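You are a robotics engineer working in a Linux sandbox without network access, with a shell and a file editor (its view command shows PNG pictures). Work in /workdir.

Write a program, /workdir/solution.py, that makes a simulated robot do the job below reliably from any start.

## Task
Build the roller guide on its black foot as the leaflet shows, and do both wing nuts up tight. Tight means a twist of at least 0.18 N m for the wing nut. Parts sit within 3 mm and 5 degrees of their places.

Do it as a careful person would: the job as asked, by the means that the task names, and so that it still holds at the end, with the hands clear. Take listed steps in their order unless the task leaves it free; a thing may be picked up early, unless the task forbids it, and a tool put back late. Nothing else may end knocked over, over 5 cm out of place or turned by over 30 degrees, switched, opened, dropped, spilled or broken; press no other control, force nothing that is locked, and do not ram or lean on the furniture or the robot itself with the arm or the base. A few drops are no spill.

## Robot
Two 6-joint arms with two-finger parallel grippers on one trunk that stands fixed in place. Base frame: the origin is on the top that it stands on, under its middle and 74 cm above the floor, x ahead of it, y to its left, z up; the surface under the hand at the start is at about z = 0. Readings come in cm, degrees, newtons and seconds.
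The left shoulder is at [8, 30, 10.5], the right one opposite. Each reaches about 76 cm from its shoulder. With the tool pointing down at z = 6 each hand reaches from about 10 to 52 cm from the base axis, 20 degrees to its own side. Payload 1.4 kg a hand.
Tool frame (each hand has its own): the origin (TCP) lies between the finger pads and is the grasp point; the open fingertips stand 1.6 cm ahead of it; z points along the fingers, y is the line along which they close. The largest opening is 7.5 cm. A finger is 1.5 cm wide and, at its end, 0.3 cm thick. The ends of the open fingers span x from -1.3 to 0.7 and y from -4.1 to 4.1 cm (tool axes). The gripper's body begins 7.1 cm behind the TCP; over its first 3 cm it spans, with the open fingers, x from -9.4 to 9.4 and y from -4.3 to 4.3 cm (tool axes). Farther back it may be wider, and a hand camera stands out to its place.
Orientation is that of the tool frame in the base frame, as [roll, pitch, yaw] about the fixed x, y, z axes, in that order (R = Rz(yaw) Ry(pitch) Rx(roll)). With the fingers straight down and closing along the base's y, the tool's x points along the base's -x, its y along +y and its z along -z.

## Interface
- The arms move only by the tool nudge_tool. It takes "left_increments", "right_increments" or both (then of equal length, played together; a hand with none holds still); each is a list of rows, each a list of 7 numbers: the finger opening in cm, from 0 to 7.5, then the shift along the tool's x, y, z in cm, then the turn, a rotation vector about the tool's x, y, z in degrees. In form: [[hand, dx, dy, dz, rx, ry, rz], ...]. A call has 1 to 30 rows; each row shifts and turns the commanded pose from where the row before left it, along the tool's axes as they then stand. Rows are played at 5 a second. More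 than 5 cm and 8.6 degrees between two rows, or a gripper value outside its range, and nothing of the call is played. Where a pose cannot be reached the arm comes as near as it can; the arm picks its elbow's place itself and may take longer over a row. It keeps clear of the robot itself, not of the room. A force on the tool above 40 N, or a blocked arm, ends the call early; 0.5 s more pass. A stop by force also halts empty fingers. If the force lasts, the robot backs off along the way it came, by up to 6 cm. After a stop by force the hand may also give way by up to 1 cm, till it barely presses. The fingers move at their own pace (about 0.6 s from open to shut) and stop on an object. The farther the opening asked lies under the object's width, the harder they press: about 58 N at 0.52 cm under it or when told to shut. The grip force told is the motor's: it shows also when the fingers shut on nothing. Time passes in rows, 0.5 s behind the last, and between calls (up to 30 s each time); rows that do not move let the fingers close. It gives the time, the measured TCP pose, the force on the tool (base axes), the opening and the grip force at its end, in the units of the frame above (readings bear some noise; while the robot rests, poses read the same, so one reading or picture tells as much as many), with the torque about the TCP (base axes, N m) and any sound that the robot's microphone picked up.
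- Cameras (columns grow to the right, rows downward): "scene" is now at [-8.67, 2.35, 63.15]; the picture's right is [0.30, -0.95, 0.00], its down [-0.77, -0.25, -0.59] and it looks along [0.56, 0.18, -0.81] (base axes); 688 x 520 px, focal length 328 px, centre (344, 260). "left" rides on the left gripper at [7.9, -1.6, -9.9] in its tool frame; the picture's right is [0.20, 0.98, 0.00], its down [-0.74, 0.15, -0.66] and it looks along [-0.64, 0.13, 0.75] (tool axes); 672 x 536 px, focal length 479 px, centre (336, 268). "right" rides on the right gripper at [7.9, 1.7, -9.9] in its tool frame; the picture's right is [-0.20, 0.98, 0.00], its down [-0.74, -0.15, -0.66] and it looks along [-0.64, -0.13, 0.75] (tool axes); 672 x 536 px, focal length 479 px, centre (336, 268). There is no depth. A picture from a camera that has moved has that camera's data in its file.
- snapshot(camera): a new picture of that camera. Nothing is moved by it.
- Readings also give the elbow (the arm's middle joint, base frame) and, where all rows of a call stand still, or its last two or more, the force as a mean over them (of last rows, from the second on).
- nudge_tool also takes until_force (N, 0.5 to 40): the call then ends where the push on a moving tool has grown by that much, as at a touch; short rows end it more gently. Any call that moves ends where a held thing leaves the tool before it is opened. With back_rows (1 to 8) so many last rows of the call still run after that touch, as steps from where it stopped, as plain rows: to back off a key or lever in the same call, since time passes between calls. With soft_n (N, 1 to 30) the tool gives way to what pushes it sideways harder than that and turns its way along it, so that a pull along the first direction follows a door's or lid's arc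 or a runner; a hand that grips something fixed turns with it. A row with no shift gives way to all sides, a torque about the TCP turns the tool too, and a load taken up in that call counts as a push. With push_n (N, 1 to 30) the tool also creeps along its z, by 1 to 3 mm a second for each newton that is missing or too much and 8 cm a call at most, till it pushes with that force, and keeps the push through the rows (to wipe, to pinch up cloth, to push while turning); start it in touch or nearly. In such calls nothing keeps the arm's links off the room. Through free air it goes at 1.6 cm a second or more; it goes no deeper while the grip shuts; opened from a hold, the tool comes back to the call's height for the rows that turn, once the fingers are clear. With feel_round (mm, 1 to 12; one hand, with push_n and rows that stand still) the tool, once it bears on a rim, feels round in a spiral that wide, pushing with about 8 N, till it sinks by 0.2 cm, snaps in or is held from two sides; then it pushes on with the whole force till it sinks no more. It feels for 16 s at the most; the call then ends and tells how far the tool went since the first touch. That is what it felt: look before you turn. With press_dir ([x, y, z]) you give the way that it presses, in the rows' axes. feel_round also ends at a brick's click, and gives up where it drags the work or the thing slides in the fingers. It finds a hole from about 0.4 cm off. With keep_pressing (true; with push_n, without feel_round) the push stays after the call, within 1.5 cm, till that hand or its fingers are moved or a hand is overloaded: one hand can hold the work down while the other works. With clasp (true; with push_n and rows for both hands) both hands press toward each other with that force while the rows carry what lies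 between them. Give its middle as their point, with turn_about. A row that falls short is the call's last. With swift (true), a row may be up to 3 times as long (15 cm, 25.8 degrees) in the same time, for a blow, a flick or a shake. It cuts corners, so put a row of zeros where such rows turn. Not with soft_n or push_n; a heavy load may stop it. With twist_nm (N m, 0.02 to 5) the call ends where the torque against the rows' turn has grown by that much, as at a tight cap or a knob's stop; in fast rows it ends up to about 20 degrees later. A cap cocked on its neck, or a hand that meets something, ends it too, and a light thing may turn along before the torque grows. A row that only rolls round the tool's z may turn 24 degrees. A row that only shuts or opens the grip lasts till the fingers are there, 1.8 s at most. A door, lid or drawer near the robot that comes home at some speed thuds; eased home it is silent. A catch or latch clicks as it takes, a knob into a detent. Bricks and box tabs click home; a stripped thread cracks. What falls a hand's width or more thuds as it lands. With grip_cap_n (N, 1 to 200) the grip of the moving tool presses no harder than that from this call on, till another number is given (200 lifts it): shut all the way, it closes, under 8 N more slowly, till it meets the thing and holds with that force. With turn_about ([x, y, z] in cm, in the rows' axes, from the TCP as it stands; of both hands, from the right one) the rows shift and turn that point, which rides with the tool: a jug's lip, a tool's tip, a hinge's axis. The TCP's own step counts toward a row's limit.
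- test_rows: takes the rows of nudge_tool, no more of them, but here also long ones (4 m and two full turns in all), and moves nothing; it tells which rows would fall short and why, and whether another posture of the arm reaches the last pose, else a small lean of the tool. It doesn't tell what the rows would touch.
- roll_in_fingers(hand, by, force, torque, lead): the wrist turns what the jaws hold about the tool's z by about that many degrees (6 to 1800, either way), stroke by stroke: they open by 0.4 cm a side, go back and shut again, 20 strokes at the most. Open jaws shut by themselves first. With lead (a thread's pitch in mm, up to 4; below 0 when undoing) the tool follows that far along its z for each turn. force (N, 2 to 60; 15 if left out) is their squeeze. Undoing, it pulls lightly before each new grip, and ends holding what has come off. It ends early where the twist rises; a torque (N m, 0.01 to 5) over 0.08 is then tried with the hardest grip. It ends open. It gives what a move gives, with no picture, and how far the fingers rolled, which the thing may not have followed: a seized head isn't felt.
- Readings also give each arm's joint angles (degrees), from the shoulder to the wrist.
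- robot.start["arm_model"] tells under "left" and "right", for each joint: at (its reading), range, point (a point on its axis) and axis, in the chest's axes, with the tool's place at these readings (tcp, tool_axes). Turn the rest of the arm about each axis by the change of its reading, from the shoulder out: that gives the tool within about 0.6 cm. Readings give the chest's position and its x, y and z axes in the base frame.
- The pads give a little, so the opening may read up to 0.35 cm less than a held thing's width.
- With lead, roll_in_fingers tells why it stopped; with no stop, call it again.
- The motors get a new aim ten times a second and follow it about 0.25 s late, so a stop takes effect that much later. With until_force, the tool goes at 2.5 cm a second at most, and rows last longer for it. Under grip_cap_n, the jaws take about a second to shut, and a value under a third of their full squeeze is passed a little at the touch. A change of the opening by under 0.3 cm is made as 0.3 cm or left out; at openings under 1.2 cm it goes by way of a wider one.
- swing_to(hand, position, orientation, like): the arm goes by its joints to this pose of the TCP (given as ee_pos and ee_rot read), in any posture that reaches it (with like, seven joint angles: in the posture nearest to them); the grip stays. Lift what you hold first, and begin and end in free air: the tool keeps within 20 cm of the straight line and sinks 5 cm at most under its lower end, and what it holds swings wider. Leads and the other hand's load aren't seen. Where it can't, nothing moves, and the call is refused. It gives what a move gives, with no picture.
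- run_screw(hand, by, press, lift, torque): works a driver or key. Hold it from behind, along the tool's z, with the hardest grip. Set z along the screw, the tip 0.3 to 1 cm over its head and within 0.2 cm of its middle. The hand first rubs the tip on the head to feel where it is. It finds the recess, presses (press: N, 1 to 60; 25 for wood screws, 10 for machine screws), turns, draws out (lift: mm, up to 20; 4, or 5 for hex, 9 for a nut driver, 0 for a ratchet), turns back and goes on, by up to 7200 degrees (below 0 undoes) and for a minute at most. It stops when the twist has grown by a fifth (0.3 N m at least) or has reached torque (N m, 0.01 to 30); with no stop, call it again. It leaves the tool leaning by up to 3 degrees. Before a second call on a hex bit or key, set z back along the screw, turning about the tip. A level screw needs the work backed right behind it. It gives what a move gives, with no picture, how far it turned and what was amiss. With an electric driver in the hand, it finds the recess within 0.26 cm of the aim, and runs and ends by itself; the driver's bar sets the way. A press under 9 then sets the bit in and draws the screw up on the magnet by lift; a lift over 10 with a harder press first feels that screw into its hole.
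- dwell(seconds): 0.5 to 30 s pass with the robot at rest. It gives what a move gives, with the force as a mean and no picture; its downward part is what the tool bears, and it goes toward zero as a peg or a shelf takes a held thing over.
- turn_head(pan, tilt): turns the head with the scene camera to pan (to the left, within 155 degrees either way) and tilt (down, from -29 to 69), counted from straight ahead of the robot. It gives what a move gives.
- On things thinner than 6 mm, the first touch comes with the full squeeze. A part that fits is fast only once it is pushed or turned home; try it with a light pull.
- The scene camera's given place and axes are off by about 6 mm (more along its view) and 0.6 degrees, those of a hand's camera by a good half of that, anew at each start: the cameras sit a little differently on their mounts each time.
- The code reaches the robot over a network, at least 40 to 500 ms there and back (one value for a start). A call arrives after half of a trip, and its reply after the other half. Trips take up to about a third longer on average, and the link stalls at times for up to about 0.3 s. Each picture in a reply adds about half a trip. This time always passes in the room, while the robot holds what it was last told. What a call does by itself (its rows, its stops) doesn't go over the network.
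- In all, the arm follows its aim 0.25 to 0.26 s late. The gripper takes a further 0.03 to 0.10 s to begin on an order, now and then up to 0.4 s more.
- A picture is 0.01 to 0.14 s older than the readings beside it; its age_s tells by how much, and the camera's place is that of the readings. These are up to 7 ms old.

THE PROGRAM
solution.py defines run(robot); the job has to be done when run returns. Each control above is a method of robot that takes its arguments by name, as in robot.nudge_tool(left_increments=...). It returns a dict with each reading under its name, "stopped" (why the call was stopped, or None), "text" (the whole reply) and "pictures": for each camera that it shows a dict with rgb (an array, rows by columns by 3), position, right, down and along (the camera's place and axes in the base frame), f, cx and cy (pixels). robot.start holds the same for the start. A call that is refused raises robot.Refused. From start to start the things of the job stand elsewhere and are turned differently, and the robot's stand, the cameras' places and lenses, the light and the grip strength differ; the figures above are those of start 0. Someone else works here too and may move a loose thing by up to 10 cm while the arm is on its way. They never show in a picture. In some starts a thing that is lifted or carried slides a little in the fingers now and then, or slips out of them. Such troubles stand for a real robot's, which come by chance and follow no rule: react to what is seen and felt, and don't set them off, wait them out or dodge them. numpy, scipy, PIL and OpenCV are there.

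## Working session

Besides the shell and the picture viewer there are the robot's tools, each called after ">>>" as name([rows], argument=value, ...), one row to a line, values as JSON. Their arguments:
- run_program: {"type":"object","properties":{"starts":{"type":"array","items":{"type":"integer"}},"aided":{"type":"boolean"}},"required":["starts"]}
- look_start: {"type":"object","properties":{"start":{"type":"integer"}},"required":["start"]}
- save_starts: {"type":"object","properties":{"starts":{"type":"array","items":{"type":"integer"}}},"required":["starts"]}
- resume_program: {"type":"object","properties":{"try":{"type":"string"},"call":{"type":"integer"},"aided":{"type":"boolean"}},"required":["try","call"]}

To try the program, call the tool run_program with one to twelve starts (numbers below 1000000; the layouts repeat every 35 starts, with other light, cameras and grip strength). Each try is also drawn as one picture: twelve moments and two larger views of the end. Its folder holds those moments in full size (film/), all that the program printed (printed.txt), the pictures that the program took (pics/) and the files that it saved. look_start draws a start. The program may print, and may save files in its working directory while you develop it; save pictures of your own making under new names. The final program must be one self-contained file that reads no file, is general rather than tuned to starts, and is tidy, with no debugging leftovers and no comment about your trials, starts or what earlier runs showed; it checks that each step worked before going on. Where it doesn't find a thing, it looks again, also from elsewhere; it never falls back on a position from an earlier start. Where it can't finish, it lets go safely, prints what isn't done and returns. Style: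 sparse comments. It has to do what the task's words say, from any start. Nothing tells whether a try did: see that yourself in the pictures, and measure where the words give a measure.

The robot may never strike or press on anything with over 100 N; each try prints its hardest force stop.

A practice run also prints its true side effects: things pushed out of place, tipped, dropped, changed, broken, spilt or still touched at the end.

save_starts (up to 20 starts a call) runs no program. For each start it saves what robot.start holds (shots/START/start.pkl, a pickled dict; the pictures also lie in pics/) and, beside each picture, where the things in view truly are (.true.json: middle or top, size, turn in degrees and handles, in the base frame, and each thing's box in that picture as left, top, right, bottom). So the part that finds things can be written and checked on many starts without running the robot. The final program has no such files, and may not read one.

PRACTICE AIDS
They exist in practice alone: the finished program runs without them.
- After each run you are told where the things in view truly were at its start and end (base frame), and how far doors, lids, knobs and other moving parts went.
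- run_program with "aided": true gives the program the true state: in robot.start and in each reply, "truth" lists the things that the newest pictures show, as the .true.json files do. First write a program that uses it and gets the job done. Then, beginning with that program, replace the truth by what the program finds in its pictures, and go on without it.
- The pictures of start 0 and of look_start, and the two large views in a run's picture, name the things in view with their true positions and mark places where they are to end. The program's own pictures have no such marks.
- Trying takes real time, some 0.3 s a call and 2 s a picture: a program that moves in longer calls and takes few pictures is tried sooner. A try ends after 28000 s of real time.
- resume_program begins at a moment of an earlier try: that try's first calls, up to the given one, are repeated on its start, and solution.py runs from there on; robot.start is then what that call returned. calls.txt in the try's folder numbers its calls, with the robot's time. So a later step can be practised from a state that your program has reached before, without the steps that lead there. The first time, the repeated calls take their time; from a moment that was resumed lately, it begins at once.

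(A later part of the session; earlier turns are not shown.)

```bash
cd /workdir; ls runs/052_start128/pics/*.png | xargs -n1 basename | tr '\n' ' '; echo; awk '{printf "%s:%s:%s ", $1,$2,substr($4,1,2)}' runs/052_start128/calls.txt | cut -c1-4000
```

```text
000_left.png 000_right.png 000_scene.png 011_scene.png 013_scene.png 015_scene.png 018_left.png 020_left.png 023_left.png 025_left.png 028_left.png 030_left.png 033_left.png 036_left.png 038_left.png 042_left.png 045_left.png 048_left.png 056_left.png 060_left.png 063_left.png 065_left.png 068_left.png 070_left.png 074_left.png 080_left.png 082_left.png 085_left.png 087_left.png 090_left.png 092_left.png 095_left.png 097_left.png 100_left.png 103_left.png 106_left.png 116_left.png 119_left.png 121_left.png 123_left.png 126_left.png 129_left.png 131_left.png 135_left.png 140_left.png 144_left.png 146_left.png 148_left.png 150_left.png 153_left.png 155_left.png 157_left.png 160_left.png 162_left.png 164_left.png 167_left.png 171_scene.png 173_scene.png 175_scene.png 177_scene.png 180_left.png 182_left.png 184_left.png 186_left.png 189_left.png 191_left.png 193_left.png 195_left.png 197_left.png 199_left.png 202_left.png 204_left.png 206_left.png 208_left.png 215_right.png 217_right.png 220_right.png 222_right.png 225_right.png 228_right.png 231_right.png 234_right.png 237_right.png 242_left.png 244_left.png 247_left.png 249_left.png 253_right.png 255_right.png 258_right.png 260_right.png 264_left.png 266_left.png 268_left.png 270_left.png 272_left.png 275_left.png 277_left.png 279_left.png 282_left.png 285_left.png 292_scene.png 294_scene.png 296_scene.png 298_left.png 300_left.png 302_left.png 304_left.png 307_left.png 309_left.png 311_left.png 313_left.png 315_left.png 317_left.png 319_left.png 321_left.png 323_left.png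 326_left.png 328_left.png 330_left.png 333_left.png 335_left.png 338_right.png 341_right.png 344_right.png 346_right.png 349_left.png 351_left.png 353_left.png 356_left.png 358_left.png 360_left.png 362_left.png 364_left.png 366_left.png 368_left.png 372_left.png 377_right.png 383_left.png 385_left.png 387_left.png 389_left.png 392_left.png 395_left.png 397_left.png 399_left.png 403_left.png 405_left.png 408_left.png 411_left.png 415_left.png 417_left.png 419_left.png 423_left.png 425_left.png 428_right.png 430_right.png 436_left.png 438_left.png 443_right.png 445_right.png 447_right.png 454_left.png 458_right.png 461_right.png 463_right.png 465_right.png 467_right.png 470_right.png 472_right.png 475_scene.png 477_scene.png 479_scene.png 481_scene.png 483_left.png 485_left.png 487_left.png 490_left.png 492_left.png 501_scene.png 503_scene.png 505_scene.png 507_left.png 509_left.png 511_left.png 513_left.png 515_left.png 517_left.png 519_left.png 521_left.png 523_left.png 525_left.png 527_left.png 529_left.png 531_left.png 534_left.png 536_left.png 538_left.png 541_left.png 543_left.png 546_right.png 548_right.png 551_right.png 553_right.png 556_left.png 559_left.png 561_left.png 563_left.png 565_left.png 567_left.png 570_left.png 572_left.png 575_left.png 
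1:1.5:sw 2:6.3:nu 3:10.9:nu 4:11.7:sw 5:16.5:nu 6:21.0:nu 7:22.5:tu 8:22.6:sn 9:24.3:tu 10:24.4:sn 11:26.0:tu 12:26.1:sn 13:40.9:nu 14:41.0:sn 15:43.9:nu 16:44.0:sn 17:46.6:nu 18:46.7:sn 19:49.0:nu 20:49.1:sn 21:54.4:nu 22:54.5:sn 23:57.2:nu 24:57.3:sn 25:59.6:nu 26:59.6:sn 27:67.0:nu 28:67.1:sn 29:71.0:nu 30:71.1:sn 31:72.2:nu 32:74.2:nu 33:74.3:sn 34:78.3:nu 35:78.3:sn 36:80.4:nu 37:82.4:nu 38:82.5:sn 39:84.7:nu 40:87.5:nu 41:90.5:nu 42:93.5:nu 43:95.3:nu 44:95.4:sn 45:96.5:nu 46:98.5:nu 47:98.6:sn 48:102.3:nu 49:102.4:sn 50:105.7:nu 51:105.8:sn 52:109.6:nu 53:109.7:sn 54:112.8:nu 55:112.8:sn 56:113.9:nu 57:116.0:nu 58:116.0:sn 59:120.9:nu 60:121.7:sw 61:122.7:nu 62:124.7:nu 63:124.8:sn 64:127.7:nu 65:127.8:sn 66:132.1:nu 67:132.2:sn 68:134.9:nu 69:134.9:sn 70:141.8:nu 71:141.9:sn 72:146.4:nu 73:146.5:sn 74:149.8:nu 75:149.9:sn 76:153.8:nu 77:153.9:sn 78:155.3:nu 79:157.3:nu 80:157.4:sn 81:159.7:nu 82:159.7:sn 83:161.8:nu 84:163.8:nu 85:163.9:sn 86:166.2:nu 87:168.1:nu 88:170.1:nu 89:172.1:nu 90:174.1:nu 91:176.9:nu 92:178.7:nu 93:178.8:sn 94:179.9:nu 95:181.9:nu 96:182.0:sn 97:184.7:nu 98:184.8:sn 99:187.9:nu 100:188.0:sn 101:191.2:nu 102:191.3:sn 103:192.4:nu 104:194.4:nu 105:194.5:sn 106:198.2:nu 107:198.3:sn 108:200.4:nu 109:202.4:nu 110:202.5:sn 111:204.7:nu 112:206.7:nu 113:209.5:nu 114:211.1:nu 115:211.2:sn 116:212.3:nu 117:214.3:nu 118:214.4:sn 119:217.1:nu 120:217.2:sn 121:219.2:nu 122:219.3:sn 123:223.4:nu 124:223.5:sn 125:226.0:nu 126:226.1:sn 127:232.4:nu 128:232.5:sn 129:235.0:nu 130:235.0:sn 131:239.2:nu 132:239.3:sn 133:243.7:nu 134:243.8:sn 135:249.9:nu 136:250.0:sn 137:256.5:nu 138:256.6:sn 139:262.2:nu 140:267.4:nu 141:269.3:tu 142:269.4:sn 143:271.1:tu 144:271.2:sn 145:273.4:tu 146:273.4:sn 147:276.3:tu 148:276.4:sn 149:291.4:nu 150:291.5:sn 151:296.4:nu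 152:296.4:sn 153:301.0:nu 154:301.0:sn 155:305.4:nu 156:305.5:sn 157:310.2:nu 158:310.2:sn 159:314.3:nu 160:314.4:sn 161:318.1:nu 162:318.2:sn 163:321.1:nu 164:321.1:sn 165:323.8:nu 166:323.9:sn 167:326.2:nu 168:326.3:sn 169:331.6:nu 170:331.6:sn 171:334.3:nu 172:334.4:sn 173:336.7:nu 174:336.7:sn 175:341.3:nu 176:341.4:sn 177:354.4:nu 178:359.0:nu 179:359.8:sw 180:364.6:nu 181:369.2:nu 182:369.3:sn 183:371.1:nu 184:371.2:sn 185:374.3:nu 186:374.4:sn 187:377.3:nu 188:377.4:sn 189:380.2:nu 190:381.8:dw 191:381.9:sn 192:383.8:nu 193:385.4:dw 194:385.5:sn 195:389.8:nu 196:391.3:dw 197:391.4:sn 198:396.9:nu 199:397.0:sn 200:400.9:nu 201:404.8:nu 202:404.9:sn 203:410.9:nu 204:416.7:nu 205:420.3:nu 206:420.4:sn 207:423.2:nu 208:423.3:sn 209:427.4:nu 210:431.0:nu 211:431.1:sn 212:435.3:nu 213:435.4:sn 214:442.1:nu 215:445.7:nu 216:445.8:sn 217:448.5:nu 218:448.6:sn 219:452.7:nu 220:456.3:nu 221:456.4:sn 222:460.4:nu 223:460.4:sn 224:466.9:nu 225:472.8:nu 226:472.9:sn 227:476.4:nu 228:476.4:sn 229:480.3:nu 230:480.3:sn 231:487.1:nu 232:487.2:sn 233:492.8:nu 234:492.8:sn 235:509.6:nu 236:509.7:sn 237:521.7:nu 238:521.8:sn 239:532.7:nu 240:532.8:sn 241:543.8:nu 242:543.9:sn 243:545.0:nu 244:547.0:nu 245:547.1:sn 246:550.1:nu 247:551.5:nu 248:553.8:nu 249:559.0:nu 250:564.0:nu 251:566.4:tu 252:566.5:sn 253:568.2:tu 254:568.2:sn 255:569.9:tu 256:570.0:sn 257:582.8:nu 258:582.9:sn 259:586.8:nu 260:586.9:sn 261:590.3:nu 262:590.4:sn 263:595.4:nu 264:595.5:sn 265:600.4:nu 266:600.5:sn 267:603.4:nu 268:603.5:sn 269:606.2:nu 270:606.2:sn 271:608.5:nu 272:608.6:sn 273:613.9:nu 274:614.0:sn 275:616.6:nu 276:616.7:sn 277:619.0:nu 278:619.1:sn 279:623.6:nu 280:623.7:sn 281:627.7:nu 282:627.7:sn 283:632.2:nu 284:632.3:sn 285:637.8:nu 286:637.9:sn 287:640.7:nu 288:640.7:sn 289:644.8:nu 290:648.4:nu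 291:648.5:sn 292:652.7:nu 293:652.7:sn 294:659.3:nu 295:662.9:nu 296:663.0:sn 297:665.8:nu 298:665.9:sn 299:669.9:nu 300:673.5:nu 301:673.6:sn 302:677.6:nu 303:677.7:sn 304:684.1:nu 305:689.9:nu 306:690.0:sn 307:693.5:nu 308:693.5:sn 309:697.4:nu 310:697.5:sn 311:704.2:nu 312:704.3:sn 313:709.1:nu 314:709.2:sn 315:718.0:nu 316:718.1:sn 317:721.5:nu 318:721.5:sn 319:725.1:nu 320:725.2:
```

```bash
cd /workdir; P=runs/052_start128/pics; python dev/mont.py /tmp/m.png 5 0.5 $(for n in 060 065 070 074 080 082 085 087 090 092 100 116 119 121 126 131 140 144 146 148; do echo $P/${n}_left.png; done); python dev/mont.py /tmp/m2.png 5 0.5 $(for n in 150 153 155 157 160 162 164 167 180 182 184 186 189 191 193 195 197 199 202 204; do echo $P/${n}_left.png; done); cat dev/src/h_spot.py
```

```text
# ---------------------------------------------------------------- finding things

HOLDERS = ("stand", "board", "tray")
ROUND = ("axle", "washer", "bush", "roller", "spacer")
NESTS = {"stand": ("axle", [(x, 0, 0.4) for x in STAND_HOLES]),
         "board": ("washer", [(x, -3, 1.7) for x in BOARD_PEGS]),
         "tray": ("spacer", [(x, 0, 0.8) for x in TRAY_PEGS])}
DECKS = {"foot": FOOT_TOP, "stand": 2.2, "board": 0.8, "tray": 0.8}
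Sighting = namedtuple("Sighting", "merit kind pose")


def postures(kind):
    """The ways a thing can rest, each as (pose, the yaws worth trying)."""
    radius, _, length = SHAPES[kind].corners.max(0)
    lying = frame((-length / 2, 0, radius)) @ hinge(1, np.pi / 2)
    half = np.arange(0, 180, 12) * DEG
    if kind == "nut":
        return [(np.eye(4), half), (frame((0, 0.85, 0.68)) @ hinge(0, 100 * DEG), np.r_[half, half + np.pi])]
    if kind == "axle":
        return [(lying, half)]
    if kind in ROUND:
        return [(np.eye(4), np.zeros(1))] + [(lying, half)] * (kind != "washer")
    return [(np.eye(4), np.arange(0, 180, 6) * DEG)]


def clouds(kind, pose):
    return [apply(pose, solid.corners) for solid in SHAPES[kind].solids]


def over(thing, pose, point):
    """Whether a point lies above the foot or a holder."""
    return np.all(np.abs(apply(inverse(pose), point[None])[0, :2]) < SHAPES[thing].corners.max(0)[:2])


def find_leaflet(picture):
    """The likeliest pose of the leaflet in a scene picture, and its merit."""
    red, blue, light = np.moveaxis(picture.colour - picture.wood, -1, 0)
    woody = ((np.abs(red) < 0.06) & (np.abs(blue) < 0.06) & (light > -0.5)).astype(np.float32)
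    edges = (np.hypot(*(norm(slope) for slope in picture.slopes)) > 5 * picture.faint).astype(np.float32)
    printed = np.minimum(cv2.GaussianBlur(edges, (0, 0), 2.5) / 0.4, 1) * (1 - woody)

    def on_sheet(across, heights):
        return np.array([(0.58 * z, y, z) for y in across for z in heights])

    across, heights = np.linspace(-19, 19, 9), np.linspace(2, 24.5, 7)
    cues = ((on_sheet(across, heights), printed, 2), (on_sheet((-24.5, 24.5), heights), printed, -1),
            (on_sheet(across, [0.9]), woody, -1), (on_sheet(across, [0]) - 1.5 * X, woody, 1))
    tries = np.mgrid[20:90:2.5, -60:61:3, -70:71:7].reshape(3, -1).T
    for step in (1, 0.3, 0):
        poses = inverse(picture.pose) @ frame(tries * (1, 1, 0)) @ hinge(2, tries[:, 2] * DEG)
        merits = sum(weight * sample(image, picture.project(apply(poses, points))).mean(1)
                     for points, image, weight in cues)
        best = tries[merits.argmax()]
        tries = best + step * np.mgrid[-3:3:9j, -3:3:9j, -7:7:9j].reshape(3, -1).T
    return merits.max(), standing(*best[:2], 0, best[2] * DEG)


def locate_leaflet(pictures):
    """The leaflet's pose from the picture that shows it best, drawn to its edges."""
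    (_, pose), picture = max(((find_leaflet(picture), picture) for picture in pictures), key=lambda entry: entry[0][0])
    shape, cov = SHAPES["leaflet"], np.diag(slack(2.5, 0.3, 1.0, 4) ** 2)
    expected = inverse(picture.pose) @ pose
    guesses = search(picture, shape, expected, cov, np.ones(picture.size[::-1], np.float32), np.random.default_rng(0))
    fit = max((Fit(picture, shape, expected, cov, [], guess) for _, guess in guesses + [(0, expected)]),
              key=lambda fit: fit.score)
    pose = picture.pose @ fit.pose if fit.score > 0.5 else pose
    return standing(*pose[:2, 3], 0, heading(pose))


def swollen(mask, cells):
    disc = cv2.getStructuringElement(cv2.MORPH_ELLIPSE, (2 * cells + 1,) * 2)
    return cv2.dilate(mask.astype(np.uint8), disc) > 0


class TopView:
    """A picture laid onto the table's plane, in which things are spotted by their silhouettes."""

    CELL = 0.15

    def __init__(self, picture, camera, low, high, screens=()):
        self.eye, self.low = camera[:3, 3], np.asarray(low, float)
        cells = np.dstack(np.meshgrid(*(np.arange(a, b, self.CELL) for a, b in zip(low, high)), [0.0]))
        seen = apply(inverse(camera), cells)
        pixels = picture.project(seen)
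        self.shown = picture.inside(pixels, 0) & (seen[..., 2] > 2)
        for solid, to_solid in screens:
            self.shown[self.shown] = ~solid.hides(apply(to_solid, seen[self.shown]), to_solid[:3, 3], 0.25)
        colour = sample(picture.colour - picture.wood.astype(np.float32), pixels)
        change = colour
        for scale in ((0.08, 0.08, 0.5), (0.05, 0.06, 0.2)):
            woody = (norm(change / scale) < 1) & self.shown
            weight = woody[..., None].astype(np.float32)
            sums = cv2.blur(np.dstack([colour * weight, weight]), (45, 45))
            change = colour - sums[..., :3] / (sums[..., 3:] + 0.02)
        red, blue, light = np.moveaxis(change, -1, 0)
        self.odd = (norm(change / (0.06, 0.07, 0.22)) > 1) | ~self.shown
        self.blue = blue - red > 0.48
        self.orange = (red > 0.15) & (red > -0.55 * blue)
        self.gold = (blue < -0.14) & ~self.orange
        self.black = (light < -0.55) & (blue > 0.05) & ~swollen(self.blue, 2)
        self.grey = self.odd & ~swollen(self.blue | self.orange | self.gold, 2)
        self.white = self.odd & (light > -0.05) & ~self.gold
        self.ground, self.light = ~self.odd | self.blue, colour[..., 2]

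    def cells(self, points):
        reach = self.eye[2] / np.maximum(self.eye[2] - points[..., 2:], 3)
        return ((self.eye + (points - self.eye) * reach)[..., :2] - self.low) / self.CELL

    def paint(self, canvas, clouds, corner=0, grow=0):
        """Draw the silhouettes of clouds of points."""
        for points in clouds:
            hull = cv2.convexHull((16 * (self.cells(points) - corner)).astype(np.int32))
            cv2.fillConvexPoly(canvas, hull, 1, shift=4)
            if grow:
                cv2.polylines(canvas, [hull], True, 1, int(2 * grow / self.CELL), shift=4)
        return canvas

    def silhouette(self, clouds, grow=0):
        return self.paint(np.zeros(self.shown.shape, np.uint8), clouds, grow=grow) > 0

    def hide(self, clouds, grow):
        self.shown &= ~self.silhouette(clouds, grow)

    def hide_robot(self, clouds, grow):
        """Leave out a part of the robot; what is orange there belongs to a thing close by."""
        robot = self.silhouette(clouds, grow)
        self.shown &= ~robot | self.orange
        self.ground |= robot & swollen(self.orange, 11)

    def place(self, cell, height):
        """The point at a height that is seen in front of a cell."""
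        return self.eye + (np.r_[self.low + self.CELL * cell, 0] - self.eye) * (1 - height / self.eye[2])

    def matches(self, kind, mask, cell, scope, decks):
        """For each way a thing may rest near a cell, how much of a mask it explains, and the sighting."""
        shape = SHAPES[kind]
        rim = int(max(0.6, 0.25 * shape.radius) / self.CELL)
        images = [np.pad(image, 1).view(np.uint8) for image in (self.shown, mask & self.shown)]
        for rest, yaws in postures(kind):
            middle = apply(rest, shape.middle[None])[0, 2]
            deck = max([DECKS[thing] for thing, pose in decks
                        if over(thing, pose, self.place(cell, DECKS[thing] + middle))], default=0)
            spot = frame(self.place(cell, deck + middle) - middle * Z)
            half = int(norm(self.cells(apply(spot @ rest, shape.corners)) - cell).max() * 1.15) + rim
            size = (2 * (half + scope) + 1,) * 2
            shown, filled = (cv2.getRectSubPix(image, size, (cell + 1).tolist(), None, cv2.CV_32F) for image in images)
            for yaw in yaws:
                pose = spot @ hinge(2, yaw) @ rest
                stamp = self.paint(np.zeros((2 * half + 1,) * 2, np.float32), clouds(kind, pose), cell - half)
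                hits, area, near = (cv2.matchTemplate(image, pattern, cv2.TM_CCORR) for image, pattern in
                                    ((filled, stamp), (shown, stamp), (filled, np.float32(swollen(stamp, rim)))))
                merits = hits / (np.maximum(area, 0.5 * area + 0.4 * stamp.sum()) + near - hits)
                _, merit, _, best = cv2.minMaxLoc(merits)
                shift = self.place(cell + best - scope, deck + middle) - self.place(cell, deck + middle)
                merit -= 0.07 * (lean(rest) > 1)
                yield merit ** 2 * hits[best[::-1]], Sighting(merit, kind, frame(shift) @ pose)

    def spot(self, kinds, seeds, mask, areas, least, decks=()):
        """Things that fill the mask around those blobs of seeds whose area lies in a range."""
        _, labels, stats, _ = cv2.connectedComponentsWithStats((seeds & self.shown).view(np.uint8))
        sizes = stats[:, 4] * self.CELL ** 2
        found = []
        for label in np.flatnonzero((sizes > areas[0]) & (sizes < areas[1])):
            blob = (labels == label) & seeds
            around = swollen(blob, 11) & ~swollen(blob, 5)
            if self.ground[around].mean() < 0.55 or blob[[0, -1]].any() or blob[:, [0, -1]].any():
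                continue
            while (blob & self.shown).sum() * self.CELL ** 2 > areas[0]:
                cells = np.argwhere(blob & self.shown)[:, ::-1]
                cell, scope = cells.mean(0).round(), int(0.3 * np.ptp(cells, axis=0).max()) + 8
                matches = [match for kind in kinds for match in self.matches(kind, mask, cell, scope, decks)]
                _, best = max(matches, key=lambda match: match[0])
                covered = self.silhouette(clouds(best.kind, best.pose), 0.45)
                if best.merit < least or not (covered & blob & self.shown).any():
                    break
                found.append(best)
                blob &= ~covered
                if best.kind not in DECKS:
                    self.shown &= ~covered
        return found

    def big_things(self):
        """The foot and the holders."""
        laden = swollen(self.blue | self.gold | self.orange, 2)
        found = self.spot(["foot"], self.black, self.odd & ~self.blue, (30, 400), 0.6)
        found += self.spot(HOLDERS, self.blue, laden, (20, 500), 0.5)
        for k, (merit, kind, pose) in enumerate(found):
            if kind == "board":
                pose = max(pose, pose @ hinge(2, np.pi), key=lambda T: self.gold[self.silhouette(
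                    [apply(T @ frame(nest), SHAPES["washer"].corners) for nest in NESTS[kind][1]])].sum())
                found[k] = Sighting(merit, kind, pose)
        return found

    def parts(self, decks, close=False):
        """The parts on the table and on the decks, given as (kind, pose). Steel on a deck shows only from close."""
        found = []
        for thing, pose in decks:
            if thing == "foot" and close:
                cells = self.silhouette(clouds(thing, pose), 0.3)
                dim = self.light < np.median(np.r_[self.light[cells & self.shown & self.black], -1.1]) + 0.4
                self.ground |= cells
                self.grey &= ~(cells & swollen(dim, 1))
                self.hide(clouds(thing, pose)[1:] + [apply(pose, circle(0.75, FOOT_TOP, x)) for x in SOCKETS], 0.15)
            kind, nests = NESTS.get(thing, (None, ()))
            for nest in nests:
                cloud = clouds(kind, pose @ frame(nest))
                cells = self.silhouette(cloud) & self.shown
                filling = self.gold if kind == "washer" else self.odd & ~self.blue
                merit = filling[cells].sum() / (cells.sum() + 20)
                if merit > (0.3 if thing == "tray" else 0.15):
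                    found.append(Sighting(merit, kind, pose @ frame(nest)))
                    self.hide(cloud, 0.45)
        turned = ~swollen(~swollen(self.orange | self.white, 4), 3)
        found += self.spot(["roller", "bush"], self.orange, turned, (0.8, 40), 0.4, decks)
        found += self.spot(["washer"], self.gold, self.gold, (2, 20), 0.45, decks)
        for thing, pose in decks if not close else ():
            self.hide(clouds(thing, pose), 0.75)
        found += self.spot(["rail"], self.grey, self.grey, (20, 150), 0.55)
        return found + self.spot(["spacer", "nut", "axle"], self.grey, self.grey, (1.1, 25), 0.45, decks)
```

View /tmp/m.png

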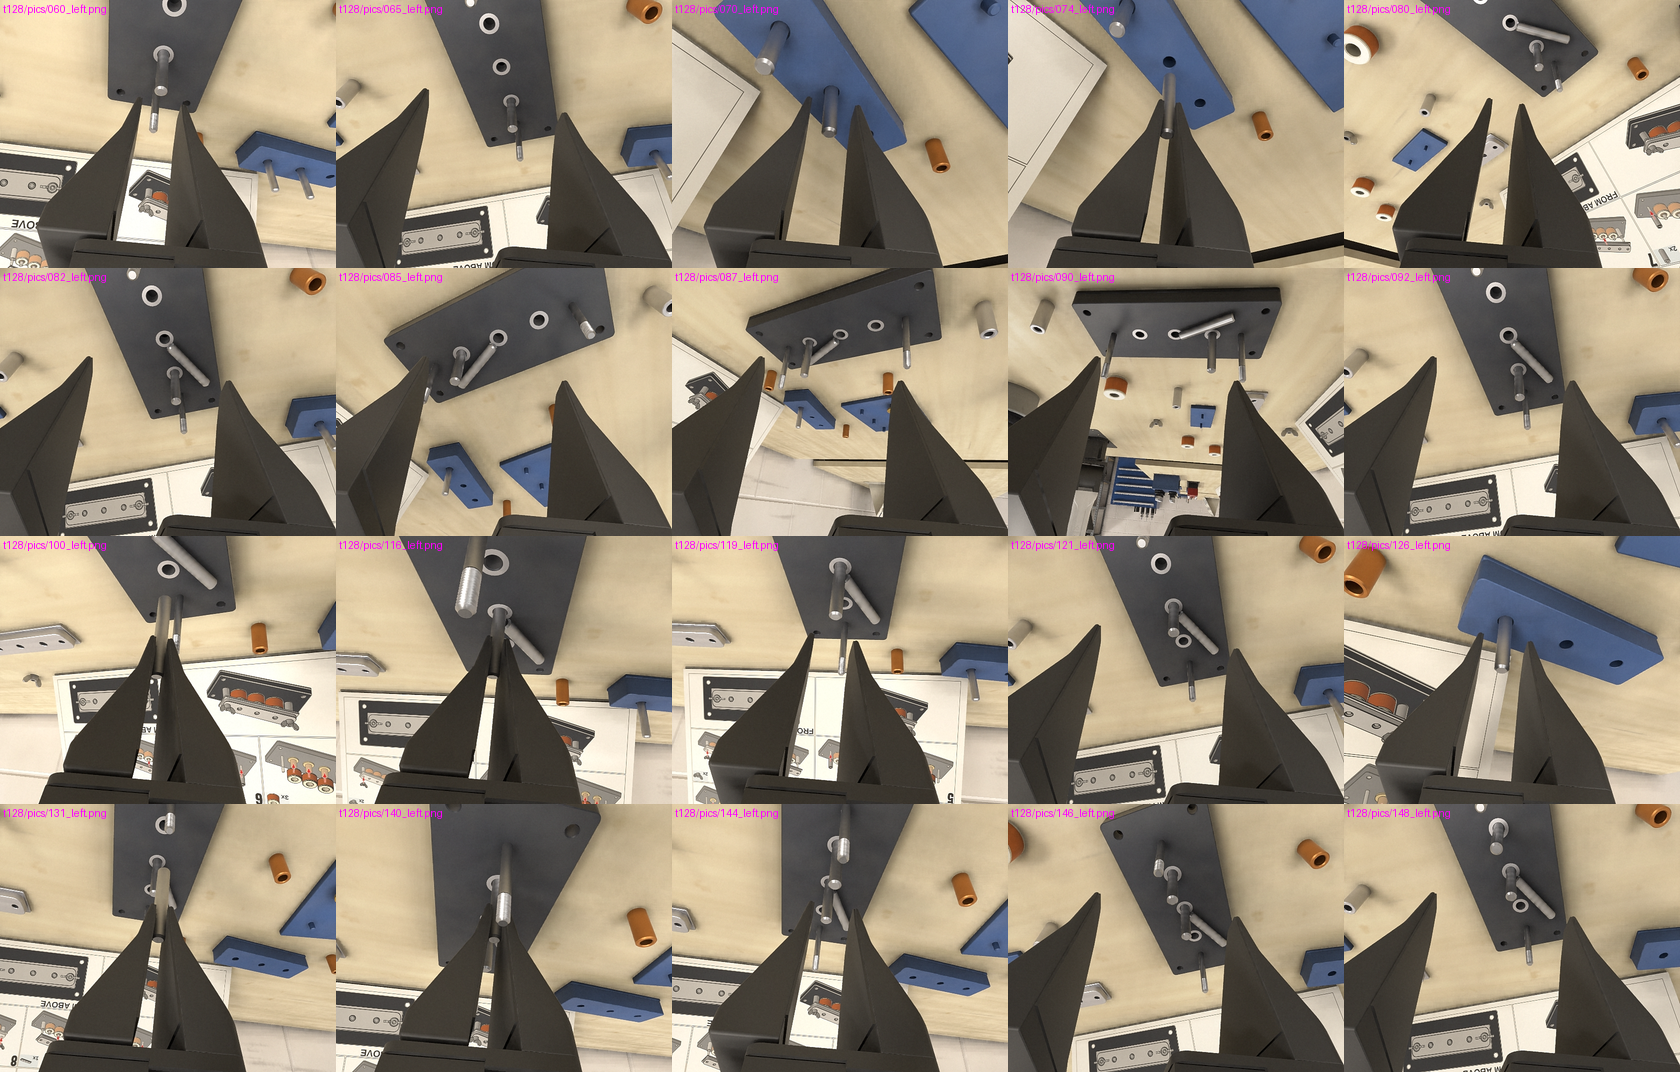

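View /tmp/m2.png

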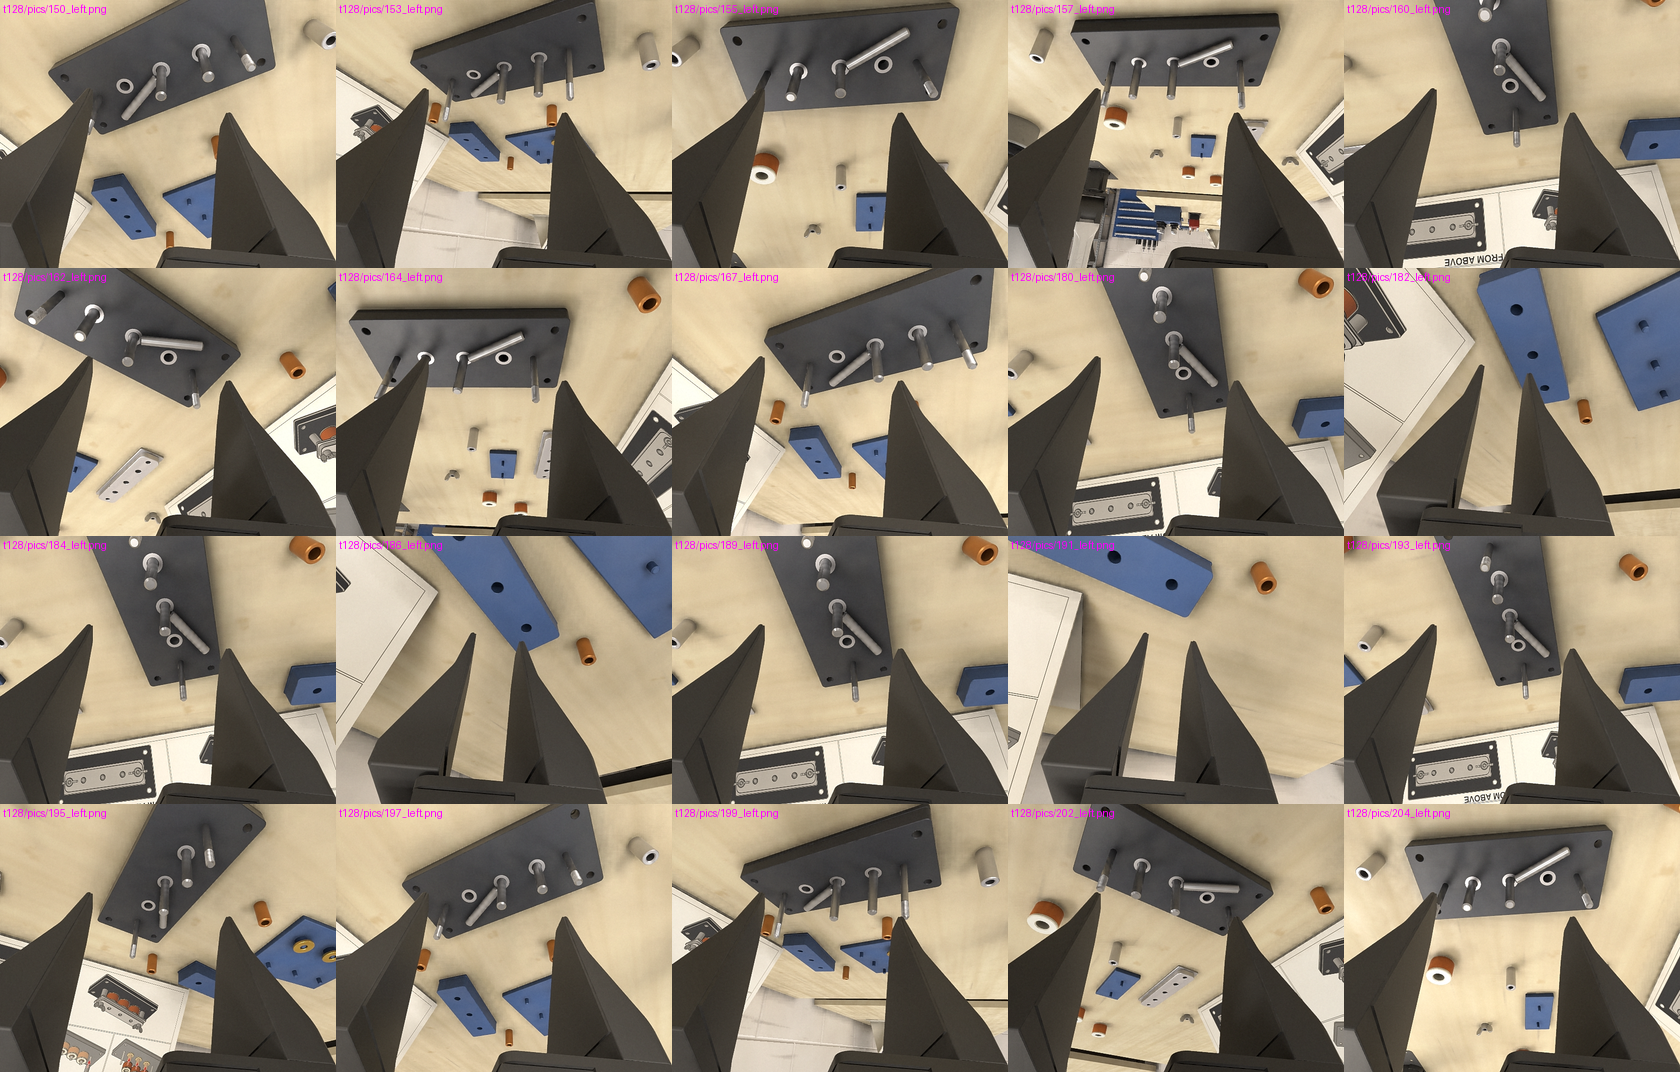

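```bash
cd /workdir; cat dev/lib.py; cat dev/t91.py; cat dev/debug.py; cat runs/052_start128/pics/085_left.json; grep -n "class Picture" -A45 dev/src/c_belief.py; grep -n "class Body" -A60 dev/src/c_belief.py; grep -n '"foot"\|"axle"' dev/src/b_shapes.py
```

```text
import glob,sys,pickle,json
sys.path.insert(0,'/workdir/dev')
from mont import mont
from PIL import Image
exec(compile(''.join(open(f).read() for f in sorted(glob.glob('/workdir/dev/src/*.py'))),'/workdir/dev/all.py','exec'))
open('/workdir/dev/all.py','w').write(''.join(open(f).read() for f in sorted(glob.glob('/workdir/dev/src/*.py'))))
np.set_printoptions(precision=3,suppress=True,linewidth=200)
def rgb(f): return np.array(Image.open(f).convert('RGB'))
def start(s): return pickle.load(open(f'/workdir/shots/{s}/start.pkl','rb'))
def loadrun(run):
    L=pickle.load(open(run+'/log.pkl','rb')); fs=sorted((f for f in glob.glob(run+'/pics/*.png') if '/000_' not in f),key=lambda f:int(f.split('/')[-1].split('_')[0]))
    for h,p in L[0]['pictures'].items(): p['rgb']=rgb(f'{run}/pics/000_{h}.png')
    out=[];last=None;k=0
    for d in L[1:]:
        if d['pictures']:
            (h,pd),=d['pictures'].items(); out.append(dict(pd,file=fs[k],hand=h,rd=last,n=d['n'],truth=d.get('truth')));k+=1
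        else:last=d
    return L,out
def pic(d): return Picture(dict(d,rgb=rgb(d['file'])))
def draw(picture,items,S=3,box=None,gamma=1):
    im=(255*(picture.rgb/255)**gamma).astype(np.uint8)
    px=[(Outline(picture,sh,T,sc).pixels) for sh,T,sc in items]
    if box is None:
        a=np.vstack(px); c=(a.min(0)+a.max(0))/2; r=(a.max(0)-a.min(0)).max()/2+12; box=np.r_[c-r,c+r]
    x0,y0,x1,y1=np.array(box).astype(int)
    im=np.pad(im,((400,400),(400,400),(0,0)))[y0+400:y1+400,x0+400:x1+400]
    if S>20:S=S/(x1-x0)
    im=cv2.resize(im,None,fx=S,fy=S,interpolation=cv2.INTER_CUBIC)
    for k,p in enumerate(px):
        for u in p: cv2.circle(im,tuple((((u-[x0,y0]+.5)*S-.5)*16).astype(int)),14,[(255,0,0),(0,255,0),(0,255,255)][k%3],-1,cv2.LINE_AA,4)
    return im
exec(open('/workdir/dev/debug.py').read())
def say(*a):print(*[('%.2f' % x if isinstance(x, float) else x) for x in a])
def keep(j):pass
PROXY=None

import types as _types
_mod = _types.ModuleType('job'); sys.modules['job'] = _mod
for _k, _v in list(globals().items()):
    if isinstance(_v, type): setattr(_mod, _k, _v)
class _U(pickle.Unpickler):
    def persistent_load(s, k): return None
def state(path): return _U(open(path,'rb')).load()
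def shot(run,n): return next(d for d in loadrun(run)[1] if d['n']==n)
from t90 import *
ims=[]
for run in sys.argv[1:]:
    n=int(run.split('start')[-1]); R=Still(run,n); j=Job(R)
    for a in j.arms: a.q=PARKED*(np.sign(a.base[1]),1,1,1,1,1)
    pics=[Picture(R.snapshot('scene')['pictures']['scene']) for _ in range(3)]
    j.leaflet=j.add("leaflet", locate_leaflet(pics), slack(1.2, 0.05, 0.5, 2), trust=1)
    p=pics[1]; top=j.table_in(p); print(p.wood)
    im=np.zeros(top.shown.shape+(3,),np.uint8); im[:]=(120,100,60)
    for m,c in((top.odd,(90,90,90)),(top.grey,(160,160,160)),(top.white,(255,255,255)),(top.black,(0,0,0)),(top.blue,(0,0,255)),(top.orange,(255,90,0)),(top.gold,(255,220,0)),(~top.shown,(0,60,0))): im[m]=c
    cells=np.dstack(np.meshgrid(np.arange(-25,88,.15),np.arange(-70,85,.15),[0.0])); raw=sample(p.rgb,p.project(apply(inverse(p.pose),cells))).astype(np.uint8)
    ims+=[x[250:850,180:560][::-1,::-1].transpose(1,0,2).copy() for x in(raw,im)]
mont(ims,'/tmp/m.png',2,1.4)
def note(body, fit, before, drifted):
    d = gap(body.local(), before)
    say('   see', '%s %.2f/%d/%.1f' % (body.kind, fit.score, fit.length, fit.surprise), np.r_[d[:3] * 10, d[3:] / DEG].round(1), 'DRIFT %.2f' % np.ravel(drifted)[0] if drifted is not None else '')
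def show(t):
    return ['none'] if not t else [t.arm.name, 'cost %.1f tilt %.0f' % (t.cost, np.arccos(np.clip(-t.grasp[2, 2], -1, 1)) / DEG), 'goal', t.goal[:3, 3]]
NAMES = {'guide foot': 'foot', 'steel axle': 'axle', 'thrust washer': 'washer', 'bronze bush': 'bush', 'guide roller': 'roller', 'spacer': 'spacer', 'top rail': 'rail', 'wing nut': 'nut'}
def truly(job, part):
    T = PROXY.truth or []
    f = [t for t in T if t['name'] == 'guide foot']
    if f:
        F = standing(*f[0]['centre'][:2], 0, f[0]['yaw'] * DEG); F = nearest_twin(F, job.foot.pose())
        c = [(apply(inverse(F), np.array([t['centre']]))[0], t) for t in T if NAMES.get(t['name']) == part.kind]
        c = [(p, t) for p, t in c if norm(p[:2] - part.local()[:2, 3]) < 2.5]
        say('TRUE', part.kind, *['%s tilt %s yaw %s' % (p.round(2), t['tilt'], t['yaw']) for p, t in c], 'foot', f[0]['centre'][:2], f[0]['yaw'])
def _miss(job, b, seat):
    P = inverse(job.seat_pose(seat, 0, 0)) @ b.pose(); return np.r_[P[:3, 3] * 10, P[:2, 2] / DEG].round(1)
Job.miss = _miss
{"position": [28.23, 10.21, 20.64], "right": [-0.9278, 0.3732, -0.0091], "down": [0.273, 0.6947, 0.6655], "along": [0.2546, 0.615, -0.7463], "f": 479.3, "cx": 336.0, "cy": 268.0, "age_s": 0.043}123:class Picture:
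124-    def __init__(self, data):
125-        axes = np.array([data["right"], data["down"], data["along"]]).T
126-        self.pose = frame(data["position"], turn(turn_vector(axes)))
127-        self.focal, self.centre = data["f"], np.array([data["cx"], data["cy"]]) - 0.5
128-        self.rgb = np.asarray(data["rgb"], np.float32)[..., :3]
129-        self.size = np.array(self.rgb.shape[1::-1])
130-        smooth = cv2.GaussianBlur(self.rgb, (0, 0), 0.8)
131-        self.slopes = [cv2.Sobel(smooth, -1, dx, 1 - dx, ksize=1, scale=0.5) for dx in (1, 0)]
132-        level = cv2.GaussianBlur(smooth.mean(2), (0, 0), 3)
133-        self.faint = 1.0 + 0.008 * level
134-        log = np.log(smooth + 6)
135-        self.colour = np.dstack([log[..., 0] - log[..., 1], log[..., 2] - log[..., 1], log[..., 1]])
136-        self.wood = self.wood_colour(smooth.max(2) < 250)
137-        burnt = smooth[..., 0] >= 250
138-        self.colour[burnt, 0] = np.maximum(self.colour[burnt, 0], self.wood[0])
139-        self.edge_maps, self.tints = {}, {}
140-
141-    def wood_colour(self, unburnt):
142-        """Log colour (red and blue over green, and green) of the table in this light."""
143-        pixels = np.mgrid[:self.size[0]:4, :self.size[1]:4].reshape(2, -1).T
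144-        colours, unburnt = (image[pixels[:, 1], pixels[:, 0]] for image in (self.colour, unburnt))
145-        red, blue, light = colours.T
146-        woody = (red - blue > 0.1) & (red < 0.22) & (blue > -0.3) & (light > 4.3)
147-        near = norm(self.on_plane(pixels, 0) - (25, 0, 0)) < 40
148-        for chosen in (woody & near, woody):
149-            if chosen.sum() > 300:
150-                hued = chosen & unburnt if (chosen & unburnt).sum() > 60 else chosen
151-                return np.r_[np.median(colours[hued, :2], 0), np.median(light[chosen])]
152-        return np.array([0.08, -0.15, 5.1])
153-
154-    def tint(self, name):
155-        """How well each pixel has a colour, from 0 to 1."""
156-        if name in self.tints:
157-            return self.tints[name]
158-        red, blue, light = np.moveaxis(self.colour - self.wood, -1, 0)
159-        margins = {"orange": lambda: np.minimum(red - 0.19, -blue - 0.05),
160-                   "gold": lambda: np.minimum(-blue - 0.13, 0.27 - red),
161-                   "blue": lambda: blue - red - 0.5,
162-                   "black": lambda: np.minimum(0.5 - blue + red, np.minimum(-light - 0.3, blue) / 2),
163-                   "grey": lambda: np.minimum(0.55 - blue + red, np.minimum(0.16 - red, blue + 0.18))}
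164-        return self.tints.setdefault(name, np.clip(0.5 + 10 * margins[name](), 0, 1).astype(np.float32))
165-
166-    def edge_map(self, tolerance):
167-        """Nearness to an edge, for eight directions of its normal."""
168-        if tolerance not in self.edge_maps:
59:class Body:
60-    """A thing with its pose in the frame of its holder: the table (None), an arm or another thing."""
61-
62-    def __init__(self, belief, kind, pose, sigmas, holder=None, trust=0.0):
63-        self.belief, self.kind, self.trust = belief, kind, trust
64-        self.failures, self.turned, self.tight, self.tested = 0, 0.0, False, False
65-        self.width = self.seat = None
66-        self.part = belief.spare.pop() if belief.spare else belief.add(np.zeros(6))
67-        self.reset(pose, sigmas, holder)
68-
69-    @property
70-    def shape(self):
71-        return SHAPES[self.kind]
72-
73-    def local(self, state=None):
74-        state = self.belief.mean if state is None else state
75-        return self.origin @ small(state[..., self.part])
76-
77-    def pose(self, state=None):
78-        return self.holder.pose(state) @ self.local(state) if self.holder else self.local(state)
79-
80-    def middle(self):
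81-        return apply(self.pose(), self.shape.middle[None])[0]
82-
83-    def distance(self, point):
84-        return norm(apply(self.pose(), self.shape.skin) - point).min()
85-
86-    def reframe(self, change):
87-        """Describe the same thing in another frame in which it looks alike."""
88-        self.origin = self.belief.redefine(self.part, lambda state: self.local(state) @ change)
89-
90-    def reset(self, pose, sigmas, holder=None):
91-        self.origin, self.holder = pose, holder
92-        self.belief.fade(self.part, 0, np.zeros(6))
93-        self.loosen(sigmas)
94-
95-    def noise(self, sigmas):
96-        """The covariance of shifts and turns that are told in the holder's axes, one by one or as rows."""
97-        local = self.local()
98-        pivot = frame(PAD if isinstance(self.holder, Kinematics) else local[:3, 3])
99-        rows = np.diag(sigmas) if np.ndim(sigmas) == 1 else sigmas
100-        root = gap(pivot @ small(1e-3 * rows) @ inverse(pivot) @ local, local) / 1e-3
101-        return root.T @ root
102-
103-    def loosen(self, sigmas):
104-        self.belief.cov[self.part, self.part] += self.noise(sigmas)
105-
106-
107-def slack(across, up=0.01, tilt=0.1, yaw=0.0):
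108-    """Uncertainty of a standing thing, with the angles in degrees."""
109-    return np.array([across, across, up, tilt * DEG, tilt * DEG, yaw * DEG])
110-
111-
112-# ---------------------------------------------------------------- pictures
113-
114-SEARCH_TOLERANCES = (7.0, 3.5, 1.8)
115-
116-
117-def sample(image, pixels):
118-    flat = np.asarray(pixels, np.float32).reshape(len(pixels), -1, 2)
119-    values = cv2.remap(image, flat, None, cv2.INTER_LINEAR, borderMode=cv2.BORDER_REPLICATE)
132:    "foot": Shape(
137:    "axle": tube(0.4, 5.4, 0.1),
```

>>> save_starts(starts=[128,126])

```text
shots/128: start.pkl, pics/000_scene.true.json, pics/000_right.true.json, pics/000_left.true.json
shots/126: start.pkl, pics/000_scene.true.json, pics/000_right.true.json, pics/000_left.true.json
```

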